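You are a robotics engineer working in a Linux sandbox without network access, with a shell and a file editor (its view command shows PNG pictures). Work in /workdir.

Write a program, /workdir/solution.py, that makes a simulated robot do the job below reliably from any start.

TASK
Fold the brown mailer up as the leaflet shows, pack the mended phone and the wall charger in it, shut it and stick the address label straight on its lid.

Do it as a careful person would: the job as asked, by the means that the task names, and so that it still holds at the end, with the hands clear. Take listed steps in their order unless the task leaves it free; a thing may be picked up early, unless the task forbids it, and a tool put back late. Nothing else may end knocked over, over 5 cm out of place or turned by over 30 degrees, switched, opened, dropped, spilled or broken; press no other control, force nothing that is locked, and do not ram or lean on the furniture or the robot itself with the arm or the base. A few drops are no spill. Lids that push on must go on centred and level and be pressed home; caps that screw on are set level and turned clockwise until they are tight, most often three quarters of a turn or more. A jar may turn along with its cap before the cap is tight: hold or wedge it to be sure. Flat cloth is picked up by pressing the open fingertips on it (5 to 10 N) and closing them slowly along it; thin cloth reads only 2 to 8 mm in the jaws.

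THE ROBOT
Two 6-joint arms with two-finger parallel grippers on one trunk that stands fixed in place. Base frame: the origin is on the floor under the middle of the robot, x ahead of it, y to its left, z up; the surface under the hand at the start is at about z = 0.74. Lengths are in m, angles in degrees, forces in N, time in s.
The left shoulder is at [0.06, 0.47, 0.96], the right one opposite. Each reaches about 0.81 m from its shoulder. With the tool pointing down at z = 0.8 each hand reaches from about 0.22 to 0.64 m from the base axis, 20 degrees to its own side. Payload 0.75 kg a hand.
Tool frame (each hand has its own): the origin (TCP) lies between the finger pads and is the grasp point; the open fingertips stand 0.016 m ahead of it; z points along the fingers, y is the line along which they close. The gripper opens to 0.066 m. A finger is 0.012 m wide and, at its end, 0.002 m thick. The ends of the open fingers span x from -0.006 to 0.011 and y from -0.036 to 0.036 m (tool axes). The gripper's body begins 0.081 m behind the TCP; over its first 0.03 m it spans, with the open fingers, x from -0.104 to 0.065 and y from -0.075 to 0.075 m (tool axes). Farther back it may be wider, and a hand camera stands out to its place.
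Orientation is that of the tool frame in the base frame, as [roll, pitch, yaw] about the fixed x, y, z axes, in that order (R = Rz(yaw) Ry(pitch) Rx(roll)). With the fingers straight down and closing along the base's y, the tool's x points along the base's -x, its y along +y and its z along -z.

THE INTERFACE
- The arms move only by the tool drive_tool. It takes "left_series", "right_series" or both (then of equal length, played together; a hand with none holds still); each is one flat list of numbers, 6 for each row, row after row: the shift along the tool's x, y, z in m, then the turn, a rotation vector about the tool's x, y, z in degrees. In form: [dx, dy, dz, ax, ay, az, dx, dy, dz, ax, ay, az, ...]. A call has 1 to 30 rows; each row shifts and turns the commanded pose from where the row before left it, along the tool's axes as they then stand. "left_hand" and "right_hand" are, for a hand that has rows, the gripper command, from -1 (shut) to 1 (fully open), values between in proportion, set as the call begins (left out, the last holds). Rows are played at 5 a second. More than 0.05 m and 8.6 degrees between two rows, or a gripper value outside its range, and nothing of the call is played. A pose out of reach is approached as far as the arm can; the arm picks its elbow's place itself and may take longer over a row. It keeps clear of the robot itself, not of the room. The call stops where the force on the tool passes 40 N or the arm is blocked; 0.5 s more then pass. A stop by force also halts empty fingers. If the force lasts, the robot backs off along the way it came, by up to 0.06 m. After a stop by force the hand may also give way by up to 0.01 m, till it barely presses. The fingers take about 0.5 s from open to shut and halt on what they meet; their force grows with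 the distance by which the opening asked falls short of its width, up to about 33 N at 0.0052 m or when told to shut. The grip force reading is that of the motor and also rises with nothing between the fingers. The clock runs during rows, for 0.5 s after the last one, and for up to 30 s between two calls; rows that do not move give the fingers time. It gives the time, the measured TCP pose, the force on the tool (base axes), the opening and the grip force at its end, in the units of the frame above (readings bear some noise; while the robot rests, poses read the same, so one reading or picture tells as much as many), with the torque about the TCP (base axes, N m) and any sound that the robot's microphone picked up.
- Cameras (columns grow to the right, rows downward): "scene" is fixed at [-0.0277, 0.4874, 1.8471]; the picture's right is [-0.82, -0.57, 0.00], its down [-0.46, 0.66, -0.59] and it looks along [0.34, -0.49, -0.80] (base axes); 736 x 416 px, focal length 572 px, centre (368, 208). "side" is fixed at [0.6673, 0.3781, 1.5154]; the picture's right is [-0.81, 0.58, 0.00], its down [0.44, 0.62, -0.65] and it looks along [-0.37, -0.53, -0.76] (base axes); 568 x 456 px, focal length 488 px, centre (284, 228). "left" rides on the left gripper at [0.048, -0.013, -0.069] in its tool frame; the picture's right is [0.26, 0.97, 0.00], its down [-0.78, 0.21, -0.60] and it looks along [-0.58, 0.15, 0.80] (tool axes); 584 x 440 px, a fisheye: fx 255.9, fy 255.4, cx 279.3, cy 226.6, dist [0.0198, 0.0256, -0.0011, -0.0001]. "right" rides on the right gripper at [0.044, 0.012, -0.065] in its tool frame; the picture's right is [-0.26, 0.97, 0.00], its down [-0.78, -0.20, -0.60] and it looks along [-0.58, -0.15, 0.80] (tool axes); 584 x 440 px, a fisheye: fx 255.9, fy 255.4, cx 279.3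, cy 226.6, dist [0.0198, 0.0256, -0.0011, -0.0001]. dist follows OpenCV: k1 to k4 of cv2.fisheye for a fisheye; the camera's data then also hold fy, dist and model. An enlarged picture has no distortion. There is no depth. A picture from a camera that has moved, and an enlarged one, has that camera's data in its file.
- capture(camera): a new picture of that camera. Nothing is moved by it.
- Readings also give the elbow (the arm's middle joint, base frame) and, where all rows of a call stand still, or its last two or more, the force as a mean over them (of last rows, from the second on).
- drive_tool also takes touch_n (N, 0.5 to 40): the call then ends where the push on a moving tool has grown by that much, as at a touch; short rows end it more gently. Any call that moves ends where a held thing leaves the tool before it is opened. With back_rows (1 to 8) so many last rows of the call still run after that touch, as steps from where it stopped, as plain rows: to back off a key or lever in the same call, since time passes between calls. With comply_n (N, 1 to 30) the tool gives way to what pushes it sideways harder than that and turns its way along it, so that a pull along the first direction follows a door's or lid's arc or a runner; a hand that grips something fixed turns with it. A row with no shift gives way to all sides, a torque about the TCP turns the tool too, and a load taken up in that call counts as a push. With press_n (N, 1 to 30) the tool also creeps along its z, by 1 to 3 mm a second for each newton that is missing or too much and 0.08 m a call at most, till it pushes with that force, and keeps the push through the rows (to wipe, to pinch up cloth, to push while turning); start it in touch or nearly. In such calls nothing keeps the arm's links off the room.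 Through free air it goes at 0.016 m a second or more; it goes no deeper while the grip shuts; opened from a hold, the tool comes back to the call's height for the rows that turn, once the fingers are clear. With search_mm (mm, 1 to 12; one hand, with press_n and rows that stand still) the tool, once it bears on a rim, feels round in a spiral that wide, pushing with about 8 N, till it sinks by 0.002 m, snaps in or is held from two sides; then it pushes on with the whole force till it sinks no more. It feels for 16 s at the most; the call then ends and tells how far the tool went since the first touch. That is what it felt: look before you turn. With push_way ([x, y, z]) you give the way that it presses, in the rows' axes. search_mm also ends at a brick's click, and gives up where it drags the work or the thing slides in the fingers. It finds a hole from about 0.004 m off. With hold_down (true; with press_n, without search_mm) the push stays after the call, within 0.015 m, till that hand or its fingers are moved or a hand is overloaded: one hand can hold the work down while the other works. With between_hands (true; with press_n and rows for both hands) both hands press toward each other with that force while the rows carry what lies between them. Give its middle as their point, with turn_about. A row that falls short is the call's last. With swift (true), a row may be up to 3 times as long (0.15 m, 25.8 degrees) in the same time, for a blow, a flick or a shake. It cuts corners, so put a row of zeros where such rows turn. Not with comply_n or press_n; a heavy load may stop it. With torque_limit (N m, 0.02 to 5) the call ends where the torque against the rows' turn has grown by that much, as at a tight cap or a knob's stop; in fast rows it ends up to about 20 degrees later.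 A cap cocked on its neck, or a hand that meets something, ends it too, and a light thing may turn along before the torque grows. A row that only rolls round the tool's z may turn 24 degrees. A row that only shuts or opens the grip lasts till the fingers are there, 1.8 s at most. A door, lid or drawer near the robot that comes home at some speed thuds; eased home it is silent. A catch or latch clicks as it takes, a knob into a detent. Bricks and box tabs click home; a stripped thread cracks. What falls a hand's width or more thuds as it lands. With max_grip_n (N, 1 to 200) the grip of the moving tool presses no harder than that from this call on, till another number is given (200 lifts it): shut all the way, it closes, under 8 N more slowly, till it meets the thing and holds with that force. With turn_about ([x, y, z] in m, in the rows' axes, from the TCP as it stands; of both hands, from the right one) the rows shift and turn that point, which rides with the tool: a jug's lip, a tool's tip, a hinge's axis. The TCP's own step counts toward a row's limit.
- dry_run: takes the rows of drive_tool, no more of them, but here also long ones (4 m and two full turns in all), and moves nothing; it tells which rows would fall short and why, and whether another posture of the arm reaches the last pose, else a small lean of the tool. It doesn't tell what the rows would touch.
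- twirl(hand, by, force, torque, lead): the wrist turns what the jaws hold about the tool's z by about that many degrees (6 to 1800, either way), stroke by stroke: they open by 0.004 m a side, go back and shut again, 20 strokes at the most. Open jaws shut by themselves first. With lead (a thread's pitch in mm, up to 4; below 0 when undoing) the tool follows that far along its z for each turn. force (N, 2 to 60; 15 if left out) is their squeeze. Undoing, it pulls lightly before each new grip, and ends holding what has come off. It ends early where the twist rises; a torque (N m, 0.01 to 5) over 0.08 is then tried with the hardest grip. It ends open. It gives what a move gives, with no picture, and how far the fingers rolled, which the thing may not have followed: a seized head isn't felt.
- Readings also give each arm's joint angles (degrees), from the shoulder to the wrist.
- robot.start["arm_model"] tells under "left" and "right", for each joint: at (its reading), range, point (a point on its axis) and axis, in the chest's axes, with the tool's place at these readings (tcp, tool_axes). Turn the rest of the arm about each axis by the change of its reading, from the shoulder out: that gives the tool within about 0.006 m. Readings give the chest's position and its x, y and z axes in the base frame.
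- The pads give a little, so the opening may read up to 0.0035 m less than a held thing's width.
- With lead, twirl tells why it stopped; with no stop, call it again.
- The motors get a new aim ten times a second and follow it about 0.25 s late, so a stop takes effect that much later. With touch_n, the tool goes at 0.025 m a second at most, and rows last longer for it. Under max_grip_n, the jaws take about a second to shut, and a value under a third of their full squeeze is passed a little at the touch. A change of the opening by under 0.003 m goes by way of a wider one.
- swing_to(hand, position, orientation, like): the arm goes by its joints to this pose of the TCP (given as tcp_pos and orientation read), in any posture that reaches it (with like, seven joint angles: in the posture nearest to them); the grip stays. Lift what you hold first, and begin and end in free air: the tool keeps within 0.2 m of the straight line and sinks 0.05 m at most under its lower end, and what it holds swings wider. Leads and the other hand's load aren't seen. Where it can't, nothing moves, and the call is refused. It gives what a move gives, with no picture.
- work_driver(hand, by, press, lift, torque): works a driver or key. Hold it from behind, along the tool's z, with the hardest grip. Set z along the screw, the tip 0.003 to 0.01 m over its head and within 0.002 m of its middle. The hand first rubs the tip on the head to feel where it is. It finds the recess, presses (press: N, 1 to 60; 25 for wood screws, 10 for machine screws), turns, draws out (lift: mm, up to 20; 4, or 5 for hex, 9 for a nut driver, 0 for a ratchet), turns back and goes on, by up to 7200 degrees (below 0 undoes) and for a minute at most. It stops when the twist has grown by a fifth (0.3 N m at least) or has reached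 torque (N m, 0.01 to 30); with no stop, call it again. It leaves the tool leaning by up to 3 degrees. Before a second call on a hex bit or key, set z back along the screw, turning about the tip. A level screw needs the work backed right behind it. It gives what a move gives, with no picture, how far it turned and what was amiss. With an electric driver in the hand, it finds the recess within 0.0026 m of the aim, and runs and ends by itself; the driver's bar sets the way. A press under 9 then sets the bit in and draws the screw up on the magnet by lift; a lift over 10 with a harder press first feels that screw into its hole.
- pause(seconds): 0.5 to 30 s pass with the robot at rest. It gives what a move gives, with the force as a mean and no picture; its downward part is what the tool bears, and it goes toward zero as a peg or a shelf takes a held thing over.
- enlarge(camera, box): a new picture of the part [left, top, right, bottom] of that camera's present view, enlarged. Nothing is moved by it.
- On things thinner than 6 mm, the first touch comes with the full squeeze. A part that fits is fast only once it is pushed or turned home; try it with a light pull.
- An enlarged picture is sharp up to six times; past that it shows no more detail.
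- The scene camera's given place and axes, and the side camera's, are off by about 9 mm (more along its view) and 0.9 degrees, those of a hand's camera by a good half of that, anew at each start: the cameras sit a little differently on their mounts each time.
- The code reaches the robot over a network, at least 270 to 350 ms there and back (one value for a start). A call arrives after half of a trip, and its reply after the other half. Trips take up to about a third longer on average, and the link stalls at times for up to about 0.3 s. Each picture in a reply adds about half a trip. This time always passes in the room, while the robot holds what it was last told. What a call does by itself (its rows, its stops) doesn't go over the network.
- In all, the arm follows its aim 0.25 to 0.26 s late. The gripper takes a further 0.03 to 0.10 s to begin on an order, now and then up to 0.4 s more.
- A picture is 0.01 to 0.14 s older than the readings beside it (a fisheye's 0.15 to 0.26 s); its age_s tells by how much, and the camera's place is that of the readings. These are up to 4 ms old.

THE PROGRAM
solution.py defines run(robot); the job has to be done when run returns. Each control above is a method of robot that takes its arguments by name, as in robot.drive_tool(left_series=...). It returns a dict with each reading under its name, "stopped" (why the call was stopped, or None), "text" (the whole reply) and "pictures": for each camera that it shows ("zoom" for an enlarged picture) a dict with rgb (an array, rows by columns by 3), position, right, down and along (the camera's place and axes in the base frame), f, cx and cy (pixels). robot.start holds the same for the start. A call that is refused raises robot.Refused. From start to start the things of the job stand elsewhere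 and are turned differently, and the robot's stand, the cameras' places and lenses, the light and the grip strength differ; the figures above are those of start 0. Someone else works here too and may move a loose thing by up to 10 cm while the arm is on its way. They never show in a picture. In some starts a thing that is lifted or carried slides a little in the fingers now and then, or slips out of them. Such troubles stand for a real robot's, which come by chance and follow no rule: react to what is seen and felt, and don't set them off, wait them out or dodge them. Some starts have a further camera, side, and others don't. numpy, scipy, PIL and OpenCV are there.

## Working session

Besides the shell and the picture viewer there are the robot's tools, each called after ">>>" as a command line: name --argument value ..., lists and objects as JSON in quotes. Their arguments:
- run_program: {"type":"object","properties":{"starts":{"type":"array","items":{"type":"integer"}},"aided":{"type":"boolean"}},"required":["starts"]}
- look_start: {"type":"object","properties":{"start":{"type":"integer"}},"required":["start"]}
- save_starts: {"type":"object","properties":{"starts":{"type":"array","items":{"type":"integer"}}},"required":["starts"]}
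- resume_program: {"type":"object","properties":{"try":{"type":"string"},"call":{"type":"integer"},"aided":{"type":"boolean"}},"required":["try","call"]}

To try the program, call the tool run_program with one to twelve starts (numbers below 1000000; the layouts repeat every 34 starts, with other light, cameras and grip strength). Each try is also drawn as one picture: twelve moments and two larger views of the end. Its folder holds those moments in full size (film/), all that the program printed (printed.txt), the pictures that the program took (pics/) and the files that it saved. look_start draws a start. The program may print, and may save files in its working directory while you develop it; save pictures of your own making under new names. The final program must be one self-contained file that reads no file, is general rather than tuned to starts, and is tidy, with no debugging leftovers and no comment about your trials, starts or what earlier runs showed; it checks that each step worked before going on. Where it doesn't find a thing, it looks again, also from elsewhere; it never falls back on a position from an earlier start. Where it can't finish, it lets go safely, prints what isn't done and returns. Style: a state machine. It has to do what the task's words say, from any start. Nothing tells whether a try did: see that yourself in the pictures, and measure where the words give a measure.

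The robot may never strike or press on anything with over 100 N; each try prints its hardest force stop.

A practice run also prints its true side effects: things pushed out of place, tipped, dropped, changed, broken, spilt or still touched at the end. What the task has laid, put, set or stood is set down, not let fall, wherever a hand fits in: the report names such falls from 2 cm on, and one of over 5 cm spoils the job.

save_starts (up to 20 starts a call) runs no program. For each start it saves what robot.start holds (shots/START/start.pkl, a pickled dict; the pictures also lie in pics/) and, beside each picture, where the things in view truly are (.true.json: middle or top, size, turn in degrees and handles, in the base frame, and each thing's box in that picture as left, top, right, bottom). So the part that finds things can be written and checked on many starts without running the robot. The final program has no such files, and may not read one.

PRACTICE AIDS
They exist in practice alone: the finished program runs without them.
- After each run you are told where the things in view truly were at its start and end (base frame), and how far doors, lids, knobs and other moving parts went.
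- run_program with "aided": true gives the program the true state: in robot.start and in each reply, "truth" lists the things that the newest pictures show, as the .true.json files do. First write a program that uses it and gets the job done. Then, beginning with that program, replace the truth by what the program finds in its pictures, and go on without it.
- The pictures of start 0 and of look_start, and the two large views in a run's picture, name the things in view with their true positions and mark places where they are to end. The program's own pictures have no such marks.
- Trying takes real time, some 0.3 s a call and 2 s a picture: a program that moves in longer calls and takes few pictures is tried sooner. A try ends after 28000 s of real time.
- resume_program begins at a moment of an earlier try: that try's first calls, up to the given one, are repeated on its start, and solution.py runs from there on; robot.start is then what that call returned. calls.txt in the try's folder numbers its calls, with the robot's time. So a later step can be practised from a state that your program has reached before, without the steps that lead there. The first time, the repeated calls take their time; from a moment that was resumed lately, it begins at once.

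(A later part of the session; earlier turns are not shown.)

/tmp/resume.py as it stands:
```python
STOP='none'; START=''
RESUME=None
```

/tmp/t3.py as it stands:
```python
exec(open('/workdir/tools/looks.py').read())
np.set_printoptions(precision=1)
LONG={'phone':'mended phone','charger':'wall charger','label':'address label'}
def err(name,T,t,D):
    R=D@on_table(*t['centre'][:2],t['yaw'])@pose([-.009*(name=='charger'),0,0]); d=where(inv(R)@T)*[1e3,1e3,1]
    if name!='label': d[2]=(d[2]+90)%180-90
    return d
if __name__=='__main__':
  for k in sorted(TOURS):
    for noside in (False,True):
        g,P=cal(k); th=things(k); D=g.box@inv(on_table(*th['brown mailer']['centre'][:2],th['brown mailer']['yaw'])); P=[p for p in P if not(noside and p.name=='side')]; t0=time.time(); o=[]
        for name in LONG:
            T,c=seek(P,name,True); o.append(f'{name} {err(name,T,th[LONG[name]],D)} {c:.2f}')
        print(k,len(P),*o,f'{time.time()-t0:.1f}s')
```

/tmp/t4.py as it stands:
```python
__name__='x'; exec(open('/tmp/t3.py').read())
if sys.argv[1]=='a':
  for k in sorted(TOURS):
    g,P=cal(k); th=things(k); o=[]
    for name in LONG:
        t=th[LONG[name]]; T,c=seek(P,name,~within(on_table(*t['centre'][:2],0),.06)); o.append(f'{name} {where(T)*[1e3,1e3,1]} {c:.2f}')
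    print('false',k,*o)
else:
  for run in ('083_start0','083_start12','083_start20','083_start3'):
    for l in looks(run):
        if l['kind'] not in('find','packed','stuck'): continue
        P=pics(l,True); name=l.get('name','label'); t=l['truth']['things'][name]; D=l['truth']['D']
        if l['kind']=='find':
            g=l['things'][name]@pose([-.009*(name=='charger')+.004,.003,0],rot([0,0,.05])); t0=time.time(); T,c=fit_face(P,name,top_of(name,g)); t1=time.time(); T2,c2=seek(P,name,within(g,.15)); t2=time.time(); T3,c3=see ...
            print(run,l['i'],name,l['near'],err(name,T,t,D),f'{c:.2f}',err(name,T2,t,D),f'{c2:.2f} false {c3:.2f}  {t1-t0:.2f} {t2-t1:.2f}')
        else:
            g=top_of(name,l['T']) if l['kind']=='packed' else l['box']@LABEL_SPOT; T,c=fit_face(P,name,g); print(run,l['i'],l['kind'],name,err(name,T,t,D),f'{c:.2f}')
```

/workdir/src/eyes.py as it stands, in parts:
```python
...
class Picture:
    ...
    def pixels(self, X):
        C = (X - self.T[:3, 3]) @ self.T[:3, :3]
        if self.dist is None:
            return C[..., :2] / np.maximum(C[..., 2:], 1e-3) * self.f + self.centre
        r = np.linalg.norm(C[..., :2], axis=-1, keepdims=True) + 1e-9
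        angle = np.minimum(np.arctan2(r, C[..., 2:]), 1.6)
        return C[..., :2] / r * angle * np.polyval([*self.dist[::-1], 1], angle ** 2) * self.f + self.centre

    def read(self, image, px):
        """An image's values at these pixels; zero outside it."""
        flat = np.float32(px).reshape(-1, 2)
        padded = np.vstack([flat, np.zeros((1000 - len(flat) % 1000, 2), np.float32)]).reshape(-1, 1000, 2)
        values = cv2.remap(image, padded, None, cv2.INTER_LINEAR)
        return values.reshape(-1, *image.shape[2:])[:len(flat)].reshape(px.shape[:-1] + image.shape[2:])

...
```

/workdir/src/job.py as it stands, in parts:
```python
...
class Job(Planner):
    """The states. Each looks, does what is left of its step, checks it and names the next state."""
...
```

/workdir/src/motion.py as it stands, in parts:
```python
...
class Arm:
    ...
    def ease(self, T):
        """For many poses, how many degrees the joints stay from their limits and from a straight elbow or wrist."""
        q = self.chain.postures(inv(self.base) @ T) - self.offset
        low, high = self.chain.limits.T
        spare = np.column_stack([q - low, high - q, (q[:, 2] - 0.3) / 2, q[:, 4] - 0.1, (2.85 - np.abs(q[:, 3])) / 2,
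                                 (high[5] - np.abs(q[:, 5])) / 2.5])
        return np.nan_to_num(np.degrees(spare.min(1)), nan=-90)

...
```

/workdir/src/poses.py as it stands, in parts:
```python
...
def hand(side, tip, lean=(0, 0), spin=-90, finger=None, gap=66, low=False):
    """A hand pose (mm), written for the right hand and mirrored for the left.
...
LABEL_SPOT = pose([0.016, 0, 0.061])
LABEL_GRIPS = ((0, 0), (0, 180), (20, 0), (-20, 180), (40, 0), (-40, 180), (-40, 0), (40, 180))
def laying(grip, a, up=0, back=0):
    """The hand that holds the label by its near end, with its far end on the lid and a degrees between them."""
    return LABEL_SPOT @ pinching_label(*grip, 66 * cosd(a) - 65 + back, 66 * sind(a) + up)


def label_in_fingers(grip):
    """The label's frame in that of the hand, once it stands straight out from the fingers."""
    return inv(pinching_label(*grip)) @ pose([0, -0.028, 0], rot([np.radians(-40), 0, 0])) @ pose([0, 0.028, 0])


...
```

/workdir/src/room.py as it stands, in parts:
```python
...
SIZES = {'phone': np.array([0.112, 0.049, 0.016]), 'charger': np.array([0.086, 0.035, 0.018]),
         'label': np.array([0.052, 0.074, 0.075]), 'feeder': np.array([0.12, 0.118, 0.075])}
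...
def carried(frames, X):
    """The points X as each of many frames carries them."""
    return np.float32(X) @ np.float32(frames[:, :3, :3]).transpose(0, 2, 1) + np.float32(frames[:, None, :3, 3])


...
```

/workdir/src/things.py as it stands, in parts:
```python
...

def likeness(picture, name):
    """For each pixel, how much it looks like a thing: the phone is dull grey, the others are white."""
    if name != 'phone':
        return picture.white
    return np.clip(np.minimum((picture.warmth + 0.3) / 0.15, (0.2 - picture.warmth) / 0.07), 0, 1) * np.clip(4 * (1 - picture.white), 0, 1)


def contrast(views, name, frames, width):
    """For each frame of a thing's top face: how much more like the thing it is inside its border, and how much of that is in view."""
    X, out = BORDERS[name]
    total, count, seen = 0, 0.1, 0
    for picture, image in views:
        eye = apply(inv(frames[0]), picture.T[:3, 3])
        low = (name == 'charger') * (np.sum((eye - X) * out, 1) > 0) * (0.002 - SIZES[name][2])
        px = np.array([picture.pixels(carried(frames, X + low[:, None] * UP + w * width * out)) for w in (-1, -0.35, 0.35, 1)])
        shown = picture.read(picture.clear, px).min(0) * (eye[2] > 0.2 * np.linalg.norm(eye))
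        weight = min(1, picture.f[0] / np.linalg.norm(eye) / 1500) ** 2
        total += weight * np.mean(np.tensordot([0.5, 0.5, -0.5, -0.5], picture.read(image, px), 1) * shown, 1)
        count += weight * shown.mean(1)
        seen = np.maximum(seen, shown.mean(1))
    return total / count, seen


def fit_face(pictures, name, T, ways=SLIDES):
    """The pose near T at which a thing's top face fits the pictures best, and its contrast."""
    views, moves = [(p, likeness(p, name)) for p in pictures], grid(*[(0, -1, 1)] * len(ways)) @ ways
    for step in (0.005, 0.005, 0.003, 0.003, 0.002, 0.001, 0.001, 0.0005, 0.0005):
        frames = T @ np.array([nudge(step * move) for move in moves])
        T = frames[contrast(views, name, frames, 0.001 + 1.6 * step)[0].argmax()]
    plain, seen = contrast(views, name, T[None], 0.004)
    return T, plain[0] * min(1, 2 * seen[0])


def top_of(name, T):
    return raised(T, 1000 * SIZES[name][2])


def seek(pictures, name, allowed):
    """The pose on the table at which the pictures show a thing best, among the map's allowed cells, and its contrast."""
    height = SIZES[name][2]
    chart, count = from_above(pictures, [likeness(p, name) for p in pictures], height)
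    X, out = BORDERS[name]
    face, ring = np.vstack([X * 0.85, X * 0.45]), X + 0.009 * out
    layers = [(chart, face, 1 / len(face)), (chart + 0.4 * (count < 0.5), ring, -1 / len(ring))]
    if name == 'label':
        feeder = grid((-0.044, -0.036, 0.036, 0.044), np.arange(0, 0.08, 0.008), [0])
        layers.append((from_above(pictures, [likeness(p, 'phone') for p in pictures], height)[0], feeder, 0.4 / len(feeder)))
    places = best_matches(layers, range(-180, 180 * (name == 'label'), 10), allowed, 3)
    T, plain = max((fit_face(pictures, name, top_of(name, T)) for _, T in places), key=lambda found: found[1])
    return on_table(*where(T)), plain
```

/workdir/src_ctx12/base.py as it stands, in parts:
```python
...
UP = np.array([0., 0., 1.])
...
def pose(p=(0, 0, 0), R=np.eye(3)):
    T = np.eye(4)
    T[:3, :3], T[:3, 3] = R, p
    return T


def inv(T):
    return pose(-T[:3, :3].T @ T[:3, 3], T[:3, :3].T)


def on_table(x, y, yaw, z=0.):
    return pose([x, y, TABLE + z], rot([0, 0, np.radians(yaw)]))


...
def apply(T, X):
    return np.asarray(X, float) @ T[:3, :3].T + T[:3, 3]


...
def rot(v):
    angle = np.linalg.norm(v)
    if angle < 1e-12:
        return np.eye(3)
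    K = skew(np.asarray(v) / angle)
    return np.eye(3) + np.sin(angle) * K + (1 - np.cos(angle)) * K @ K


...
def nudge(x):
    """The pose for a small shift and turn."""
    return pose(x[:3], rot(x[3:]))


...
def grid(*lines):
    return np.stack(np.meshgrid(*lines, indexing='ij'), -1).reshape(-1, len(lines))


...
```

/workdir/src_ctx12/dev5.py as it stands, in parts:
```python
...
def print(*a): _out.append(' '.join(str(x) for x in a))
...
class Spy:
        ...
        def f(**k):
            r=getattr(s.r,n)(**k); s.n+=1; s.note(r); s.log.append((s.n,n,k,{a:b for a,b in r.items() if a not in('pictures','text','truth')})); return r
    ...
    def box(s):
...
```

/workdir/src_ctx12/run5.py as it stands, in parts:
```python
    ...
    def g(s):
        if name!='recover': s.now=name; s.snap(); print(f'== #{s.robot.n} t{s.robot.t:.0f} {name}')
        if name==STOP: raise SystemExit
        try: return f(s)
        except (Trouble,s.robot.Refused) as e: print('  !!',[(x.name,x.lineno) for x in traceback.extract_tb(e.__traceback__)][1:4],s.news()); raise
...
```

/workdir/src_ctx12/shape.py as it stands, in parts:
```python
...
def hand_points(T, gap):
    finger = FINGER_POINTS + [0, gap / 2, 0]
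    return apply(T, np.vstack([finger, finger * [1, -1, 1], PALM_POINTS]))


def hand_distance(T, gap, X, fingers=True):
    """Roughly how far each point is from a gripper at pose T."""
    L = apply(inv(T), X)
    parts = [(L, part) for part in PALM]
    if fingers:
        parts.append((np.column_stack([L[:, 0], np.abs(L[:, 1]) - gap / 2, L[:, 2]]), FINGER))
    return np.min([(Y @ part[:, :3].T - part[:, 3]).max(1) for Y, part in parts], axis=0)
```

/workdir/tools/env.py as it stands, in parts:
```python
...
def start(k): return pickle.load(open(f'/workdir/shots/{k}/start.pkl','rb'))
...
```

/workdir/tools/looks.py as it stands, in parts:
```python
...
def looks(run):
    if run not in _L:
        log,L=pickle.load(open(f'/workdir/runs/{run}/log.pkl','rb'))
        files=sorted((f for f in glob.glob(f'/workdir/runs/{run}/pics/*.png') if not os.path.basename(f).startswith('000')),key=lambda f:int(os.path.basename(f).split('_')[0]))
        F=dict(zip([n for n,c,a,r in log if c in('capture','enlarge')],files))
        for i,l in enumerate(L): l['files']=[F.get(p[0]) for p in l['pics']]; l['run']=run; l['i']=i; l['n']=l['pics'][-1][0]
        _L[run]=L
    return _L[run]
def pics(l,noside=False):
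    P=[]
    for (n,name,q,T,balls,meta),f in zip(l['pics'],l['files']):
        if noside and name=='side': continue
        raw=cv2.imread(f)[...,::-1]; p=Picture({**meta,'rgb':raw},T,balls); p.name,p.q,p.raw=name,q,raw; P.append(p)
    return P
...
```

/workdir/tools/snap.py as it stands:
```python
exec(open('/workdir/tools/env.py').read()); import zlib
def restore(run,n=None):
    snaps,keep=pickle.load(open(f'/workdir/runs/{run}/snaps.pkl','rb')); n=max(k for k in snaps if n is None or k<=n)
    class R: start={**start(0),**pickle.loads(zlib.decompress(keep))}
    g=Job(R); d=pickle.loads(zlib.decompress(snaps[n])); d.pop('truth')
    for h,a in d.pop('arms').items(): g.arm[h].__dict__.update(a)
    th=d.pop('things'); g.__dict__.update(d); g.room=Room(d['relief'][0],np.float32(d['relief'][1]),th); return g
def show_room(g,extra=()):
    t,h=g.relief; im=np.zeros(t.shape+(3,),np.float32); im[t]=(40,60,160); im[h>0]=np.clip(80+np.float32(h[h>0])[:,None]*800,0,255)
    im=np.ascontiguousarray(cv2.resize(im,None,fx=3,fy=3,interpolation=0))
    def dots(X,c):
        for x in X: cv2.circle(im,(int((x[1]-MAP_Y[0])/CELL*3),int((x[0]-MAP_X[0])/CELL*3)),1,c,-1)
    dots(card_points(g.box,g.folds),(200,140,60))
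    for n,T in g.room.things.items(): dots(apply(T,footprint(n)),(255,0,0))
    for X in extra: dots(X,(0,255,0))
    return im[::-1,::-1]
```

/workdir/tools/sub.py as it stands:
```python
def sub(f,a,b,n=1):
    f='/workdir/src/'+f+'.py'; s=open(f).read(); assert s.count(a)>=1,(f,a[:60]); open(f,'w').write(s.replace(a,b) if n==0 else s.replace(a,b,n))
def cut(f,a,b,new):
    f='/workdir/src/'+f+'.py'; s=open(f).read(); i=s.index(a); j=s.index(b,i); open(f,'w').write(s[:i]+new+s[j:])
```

```bash
cd /workdir; python3 - <<'E'
exec(open('/workdir/tools/sub.py').read())
cut('things','def likeness','def top_of','''def likeness(picture, name):
    """For each pixel, how much it looks like a thing: the phone is dull grey, the others are white."""
    if name == 'phone':
        return np.min([(picture.warmth + 0.3) / 0.15, (0.2 - picture.warmth) / 0.07, 4 * (1 - picture.white)], axis=0).clip(0, 1)
    return np.minimum(picture.white * (1.4 if name == 'charger' else 1), 1)


def contrast(views, name, frames, width):
    """For each frame of a thing's top face and each point of its border: how much more like the thing it is inside than outside,
    and how well the pictures show that point."""
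    X, out = BORDERS[name]
    total, count = 0, 0
    for picture, image in views:
        eye = apply(inv(frames[0]), picture.T[:3, 3])
        low = (name == 'charger') * (np.sum((eye - X) * out, 1) > 0) * (0.002 - SIZES[name][2])
        px = np.array([picture.pixels(carried(frames, X + low[:, None] * UP + w * width * out)) for w in (-1, -0.35, 0.35, 1)])
        sharpness = min(1, picture.f[0] / np.linalg.norm(eye) / 1500) * (eye[2] > 0.2 * np.linalg.norm(eye))
        shown = picture.read(picture.clear, px).min(0) * sharpness ** 2
        total, count = total + shown * np.tensordot([0.5, 0.5, -0.5, -0.5], picture.read(image, px), 1), count + shown
    return total, count


def fit_face(pictures, name, T, ways=SLIDES):
    """The pose near T at which a thing's top face fits the pictures best, and the contrast along its weaker sides."""
    views, moves = [(p, likeness(p, name)) for p in pictures], grid(*[(0, -1, 1)] * len(ways)) @ ways
    for step in (0.005, 0.005, 0.003, 0.003, 0.002, 0.001, 0.001, 0.0005, 0.0005):
        frames = T @ np.array([nudge(step * move) for move in moves])
        total, count = contrast(views, name, frames, 0.001 + 1.6 * step)
        T = frames[np.argmax(total.sum(1) / (count.sum(1) + 1))]
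    total, count = (np.bincount(np.unique(BORDERS[name][1].round(), axis=0, return_inverse=True)[1].ravel(), values[0])
                    for values in contrast(views, name, T[None], 0.004))
    return T, np.sort(total / (count + 0.3))[:2].mean()


''')
sub('things',"""    T, plain = max((fit_face(pictures, name, top_of(name, T)) for _, T in places), key=lambda found: found[1])""",
"""    starts = [top_of(name, T) @ pose(R=rot([0, 0, a])) for _, T in places for a in ((0, 1, 2) if name == 'charger' else (0,))]
    T, plain = max((fit_face(pictures, name, T) for T in starts), key=lambda found: found[1])""")
E
export OMP_NUM_THREADS=1; (python3 /tmp/t4.py a; python3 /tmp/t3.py) > /tmp/a.txt & python3 /tmp/t4.py b | sed 's/083_start//'; wait; cat /tmp/a.txt
```

```text
0 84 phone None [1.5 2.8 0.3] 0.87 [1.8 2.7 0.4] 0.86 false 0.31  0.04 0.52
0 86 phone right [2.  1.9 1. ] 0.72 [1.6 1.9 0.9] 0.73 false 0.01  0.04 0.58
0 88 packed phone [-3.4  0.6  0.3] 0.28
0 90 charger None [ -6.6   0.2 -22.3] 0.00 [-34.7  14.7 -54.5] 0.00 false 0.01  0.01 0.53
0 91 charger right [ 0.6  1.8 -0.9] 0.48 [ 0.8  2.  -0.8] 0.46 false 0.38  0.02 0.59
0 93 packed charger [ 2.  -0.4 -0.3] 0.55
0 98 label None [ 1.   1.1 -0.9] 0.16 [ 1.2  0.8 -0.4] 0.17 false 0.07  0.02 1.37
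0 102 label left [ 0.9 -0.4 -0.9] 0.66 [ 1.2 -0.2 -0.4] 0.64 false 0.01  0.04 1.63
0 107 stuck label [-0.4 -1.  -1. ] 0.83
12 81 phone None [-2.   0.4 -0.9] 0.84 [-1.3 -0.4 -0.7] 0.75 false 0.03  0.04 0.61
12 83 phone right [-1.7  0.8 -0.9] 0.87 [-1.4  1.  -1.3] 0.88 false 0.00  0.04 0.59
12 85 packed phone [-1.7  1.3 -0.6] 0.33
12 87 charger None [-0.5 -1.7  1. ] 0.30 [-0.4 -2.  -0. ] 0.26 false 0.25  0.02 0.68
12 88 charger right [-0.8 -0.2 -0.3] 0.58 [-1.  -0.2 -0. ] 0.58 false 0.44  0.02 0.62
12 90 packed charger [ 3.7  0.4 -0.7] 0.37
12 95 label None [ 1.8 -2.1  0.3] 0.80 [ 2.  -1.8  0.2] 0.81 false 0.01  0.03 1.70
12 99 label left [ 0.8 -1.6  0.3] 0.24 [ 0.4 -1.3  0.7] 0.25 false 0.04  0.03 1.49
12 104 stuck label [ 1.2 -2.   1.3] 0.38
20 76 phone None [-1.2 -1.1  0.3] 0.88 [-1.1 -1.1  0.5] 0.83 false 0.02  0.04 0.59
20 78 phone right [-1.7  0.8  0.3] 0.73 [-1.6  0.4  0.5] 0.74 false 0.00  0.04 0.63
20 80 packed phone [-0.7  0.8 -0.2] 0.16
20 82 charger None [ 1.4 -0.4  0.3] 0.04 [-138.3  -20.7   11.8] 0.36 false 0.36  0.03 0.65
20 83 charger right [ 0.8 -1.7  0.3] 0.34 [ 1.  -1.8  0.5] 0.33 false 0.15  0.01 0.54
20 85 packed charger [ 0.8 -1.2 -0.6] 0.22
20 90 label None [ 2.7 -1.2  0.3] 0.75 [ 2.6 -1.6  0. ] 0.73 false 0.08  0.03 1.57
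20 94 label left [ 0.9 -0.7 -0.3] 0.31 [ 1.1 -0.9 -0.5] 0.30 false 0.06  0.02 1.47
20 99 stuck label [ 1.6 -1.6  3.8] 0.44
3 3 phone None [-0.8 -1.7 -0.3] 0.60 [-1.  -1.6 -0.5] 0.59 false 0.00  0.05 0.67
3 4 phone right [ 0.8 -0.8 -0.3] 0.71 [ 0.7 -0.4 -0.5] 0.71 false 0.00  0.05 0.64
3 95 phone None [ 2.8  3.1 -0.3] 0.70 [ 2.7  3.5 -0.7] 0.71 false 0.05  0.04 0.61
3 97 phone right [-0.   1.2  0.3] 0.73 [0.2 1.  0.6] 0.74 false 0.06  0.04 0.61
3 99 packed phone [-1.4  0.3 -0.6] 0.24
3 101 charger None [ 12.2 -15.7  -0.4] 0.01 [  7.   -8.5 -44.4] 0.01 false 0.04  0.02 0.62
3 106 charger right [-0.8  0.2  0.3] 0.57 [-0.9  0.2  0.2] 0.57 false 0.09  0.02 0.61
3 108 packed charger [-1.1 -0.3  0.1] 0.50
3 117 label None [ 2.5  1.7 -0.3] 0.82 [ 2.5  2.  -0.4] 0.82 false 0.02  0.03 1.53
3 122 label None [ 2.5  1.7 -0.3] 0.83 [ 2.5  1.5 -0.4] 0.82 false 0.03  0.03 1.52
3 126 label left [ 2.5  1.7 -0.3] 0.85 [ 2.5  2.  -0.4] 0.85 false 0.01  0.03 1.51
3 130 label None [ 2.   1.5 -1.5] 0.82 [ 2.1  1.6 -1.1] 0.83 false 0.14  0.02 1.28
false 1 phone [ 73.  572.5 -93.8] 0.00 charger [ 652.3 -276.2  -42. ] 0.11 label [ 640.   621.  -178.7] 0.01
false 3 phone [649.5 612.1 179.4] 0.00 charger [646.4 -37.6 101.5] 0.10 label [855.8 614.  166.5] 0.04
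false 7 phone [887.4 407.1 -86.9] 0.00 charger [ 685.6 -272.   -53.2] 0.09 label [493.5 472.2 -88.7] 0.02
false 9 phone [  76.  408. -100.] 0.00 charger [ 607.8 -337.2  -52.2] 0.10 label [616.1 449.3 173.1] 0.00
false 12 phone [886.5 253.4 -92. ] 0.00 charger [ 645.1 -383.9  -54. ] 0.12 label [ 682.1 -382.5  -93.1] 0.06
false 13 phone [ 879.7  596.4 -116.5] 0.01 charger [ 637.6 -175.2  -49.5] 0.10 label [542.7 611.4 154.2] 0.05
false 15 phone [  76.1 -605.8  -93.2] 0.00 charger [ 637.2 -181.8  -37. ] 0.12 label [447.  426.  -89.4] 0.04
false 21 phone [ 811.8  611.9 -166.1] 0.02 charger [720.  -82.2 -41.4] 0.12 label [657.1 588.5 174.4] 0.02
1 30 phone [-1.4  0.6 -0.5] 0.56 charger [-0.   0.4 -0.6] 0.60 label [ 1.2 -0.4  0.7] 0.64 7.7s
1 26 phone [-0.9  0.4 -0.5] 0.54 charger [ 0.4  0.4 -0.6] 0.55 label [ 1.2 -0.4  0.7] 0.63 5.8s
3 30 phone [ 0.2 -0.3 -0.6] 0.50 charger [-1.8 -1.5 -1. ] 0.52 label [ 2.8  1.5 -0.5] 0.59 6.9s
3 26 phone [ 0.2 -0.3 -0.6] 0.53 charger [-1.8 -1.6 -1. ] 0.50 label [ 2.8  1.5 -0.5] 0.60 5.6s
7 30 phone [-3.  -0.6  0.1] 0.56 charger [ 2.9 -1.  -0.1] 0.51 label [3.3 1.6 0.1] 0.78 6.9s
7 26 phone [-2.5 -0.7  0.1] 0.55 charger [ 2.9 -1.   0.5] 0.47 label [3.3 1.6 0.1] 0.79 6.6s
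9 30 phone [ 1.  -2.1  0.1] 0.61 charger [ 1.7 -2.3  0.8] 0.54 label [ 1.  -1.6 -0.2] 0.71 7.1s
9 26 phone [ 1.  -2.1  0.1] 0.65 charger [ 1.6 -1.8  0.8] 0.52 label [ 0.5 -2.1  0.5] 0.66 6.7s
12 30 phone [-0.6  1.3 -0.5] 0.54 charger [-0.6 -0.7 -0.3] 0.52 label [ 1.1 -1.4 -0.3] 0.46 6.8s
12 26 phone [-1.1  1.3 -0.5] 0.53 charger [-0.6 -0.4 -0.4] 0.50 label [ 1.1 -1.4 -0.3] 0.45 6.5s
13 30 phone [ 0.  -2.  -0.1] 0.61 charger [ 2.9 -1.4 -0.1] 0.41 label [ 1.2 -1.6  0.5] 0.73 7.2s
13 26 phone [ 0.  -2.  -0.1] 0.61 charger [ 2.9 -1.4 -0.1] 0.41 label [ 0.7 -2.6  0.5] 0.65 6.6s
15 30 phone [0.9 0.9 1. ] 0.59 charger [-0.6 -1.  -0.6] 0.47 label [ 1.9  0.8 -0.1] 0.74 6.8s
15 26 phone [0.9 0.9 1. ] 0.60 charger [-0.5 -0.9 -1.9] 0.47 label [ 1.5  1.3 -0.9] 0.66 7.2s
21 30 phone [ 1.2 -1.2 -0.3] 0.56 charger [ 2.2 -1.2 -0.6] 0.41 label [ 0.7 -0.4 -0.2] 0.69 6.9s
21 26 phone [ 1.2 -1.2 -0.3] 0.56 charger [ 2.3 -1.3 -1.2] 0.39 label [ 0.7 -0.4 -0.2] 0.69 6.5s
```

```bash
cd /workdir; cat > /tmp/t5.py <<'E'
exec(open('/workdir/tools/looks.py').read())
np.set_printoptions(precision=0)
import itertools
for run,i in (('083_start0',104),('083_start12',101),('083_start20',96)):
    l=looks(run)[i]; p=pics(l)[1]; mount=inv(l['hands']['right'][0])@p.T; box=on_table(.3,0,-90); g=Job(type('R',(),{'start':start(0)}))
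    lab=box@laying((0,0),43,10)@label_in_fingers((0,0)); X=apply(lab,BORDERS['label'][0])
    for tip,lean in (((85,40,55),(25,28)),((60,45,70),(35,20)),((55,50,75),(35,25)),((45,50,80),(30,25)),((65,50,70),(42,25)),((50,40,90),(30,15))):
        T=box@LABEL_SPOT@hand('right',tip,lean,180); p.T=T@mount; px=p.pixels(X)
        d=min(hand_distance(T,0,hand_points(box@laying(gr,43,up),0)).min() for gr in LABEL_GRIPS for up in (10,30))
        print(run,tip,lean,px.min(0),px.max(0),'free',p.read(p.free,px).mean().round(2),'eye',apply(inv(lab),p.T[:3,3])*1000,'dist',round(d*1000),round(1000*hand_distance(T,0,X).min()),'ease',g.arm['right'].ease(np.array([on_table(.3,0,y)@inv(box)@T for y in(-120,-90,-60)])))
E
python3 /tmp/t5.py
```

```text
083_start0 (85, 40, 55) (25, 28) [173.   6.] [308.  93.] free 0.77 eye [ 68.  -8. 139.] dist 17 53 ease [22. 28. 10.]
083_start0 (60, 45, 70) (35, 20) [183.  74.] [301. 151.] free 0.56 eye [ 64. -28. 151.] dist 7 50 ease [23. 31. 19.]
083_start0 (55, 50, 75) (35, 25) [190.  82.] [304. 160.] free 0.6 eye [ 57. -21. 160.] dist 17 55 ease [26. 30. 13.]
083_start0 (45, 50, 80) (30, 25) [194.  91.] [307. 170.] free 0.48 eye [ 38. -22. 164.] dist 16 54 ease [20. 27.  8.]
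083_start0 (65, 50, 70) (42, 25) [187.  77.] [300. 156.] free 0.6 eye [ 80. -20. 155.] dist 19 57 ease [25. 35. 17.]
083_start0 (50, 40, 90) (30, 15) [196.  91.] [308. 169.] free 0.58 eye [ 47. -50. 161.] dist 5 55 ease [14. 26. 21.]
083_start12 (85, 40, 55) (25, 28) [154. -37.] [314.  58.] free 0.4 eye [ 78.  -6. 115.] dist 17 53 ease [22. 28. 10.]
083_start12 (60, 45, 70) (35, 20) [165.  42.] [304. 130.] free 0.74 eye [ 70. -23. 126.] dist 7 50 ease [23. 31. 19.]
083_start12 (55, 50, 75) (35, 25) [174.  52.] [308. 140.] free 0.66 eye [ 63. -17. 135.] dist 17 55 ease [26. 30. 13.]
083_start12 (45, 50, 80) (30, 25) [179.  62.] [312. 152.] free 0.61 eye [ 46. -20. 140.] dist 16 54 ease [20. 27.  8.]
083_start12 (65, 50, 70) (42, 25) [171.  47.] [304. 135.] free 0.76 eye [ 83. -15. 129.] dist 19 57 ease [25. 35. 17.]
083_start12 (50, 40, 90) (30, 15) [183.  63.] [312. 150.] free 0.63 eye [ 53. -44. 137.] dist 5 55 ease [14. 26. 21.]
083_start20 (85, 40, 55) (25, 28) [169. -14.] [315.  75.] free 0.45 eye [ 76.  -9. 126.] dist 17 53 ease [22. 28. 10.]
083_start20 (60, 45, 70) (35, 20) [179.  58.] [306. 141.] free 0.95 eye [ 69. -28. 137.] dist 7 50 ease [23. 31. 19.]
083_start20 (55, 50, 75) (35, 25) [186.  68.] [310. 150.] free 0.91 eye [ 63. -21. 146.] dist 17 55 ease [26. 30. 13.]
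083_start20 (45, 50, 80) (30, 25) [191.  77.] [313. 161.] free 0.77 eye [ 45. -23. 151.] dist 16 54 ease [20. 27.  8.]
083_start20 (65, 50, 70) (42, 25) [183.  62.] [306. 146.] free 0.97 eye [ 84. -20. 140.] dist 19 57 ease [25. 35. 17.]
083_start20 (50, 40, 90) (30, 15) [194.  77.] [314. 160.] free 0.77 eye [ 52. -50. 148.] dist 5 55 ease [14. 26. 21.]
```

```bash
cd /workdir; ls; wc -l src/*.py; cat mk.sh
```

```text
__pycache__
cal12.pkl
exp
mk.sh
old
pics
runs
shots
solution.py
src
src_ctx10
src_ctx11
src_ctx12
src_ctx6
src_ctx7
src_ctx8
src_ctx9
start0
tools
view
   131 src/base.py
   106 src/bench.py
   135 src/card.py
    68 src/dev5.py
   190 src/eyes.py
   541 src/job.py
   278 src/motion.py
   319 src/plan.py
   175 src/poses.py
    58 src/room.py
    23 src/run5.py
    44 src/shape.py
   109 src/sight.py
    62 src/things.py
   162 src/track.py
    22 src/truth5.py
  2423 total
# sh mk.sh truth|eyes STOP [RUN CALL [START]]
cd /workdir
python3 - "$2" "$3" "$4" "$5" <<'P' > /tmp/resume.py
import sys,glob,pickle
print('STOP=%r; START=%r'%(sys.argv[1],sys.argv[4]))
if sys.argv[2]:
    n=int(sys.argv[3]); snaps,keep=pickle.load(open(glob.glob('runs/'+sys.argv[2]+'*')[0]+'/snaps.pkl','rb')); print('RESUME=',(n,snaps[n],keep))
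else: print('RESUME=None')
P
cd src; cat base.py motion.py shape.py card.py room.py eyes.py $(ls track.py things.py 2>/dev/null) poses.py bench.py sight.py plan.py job.py ${EXP:+../$EXP} /tmp/resume.py dev5.py ${1}5.py run5.py > ../solution.py; cd ..; python3 -m py_compile solution.py
```

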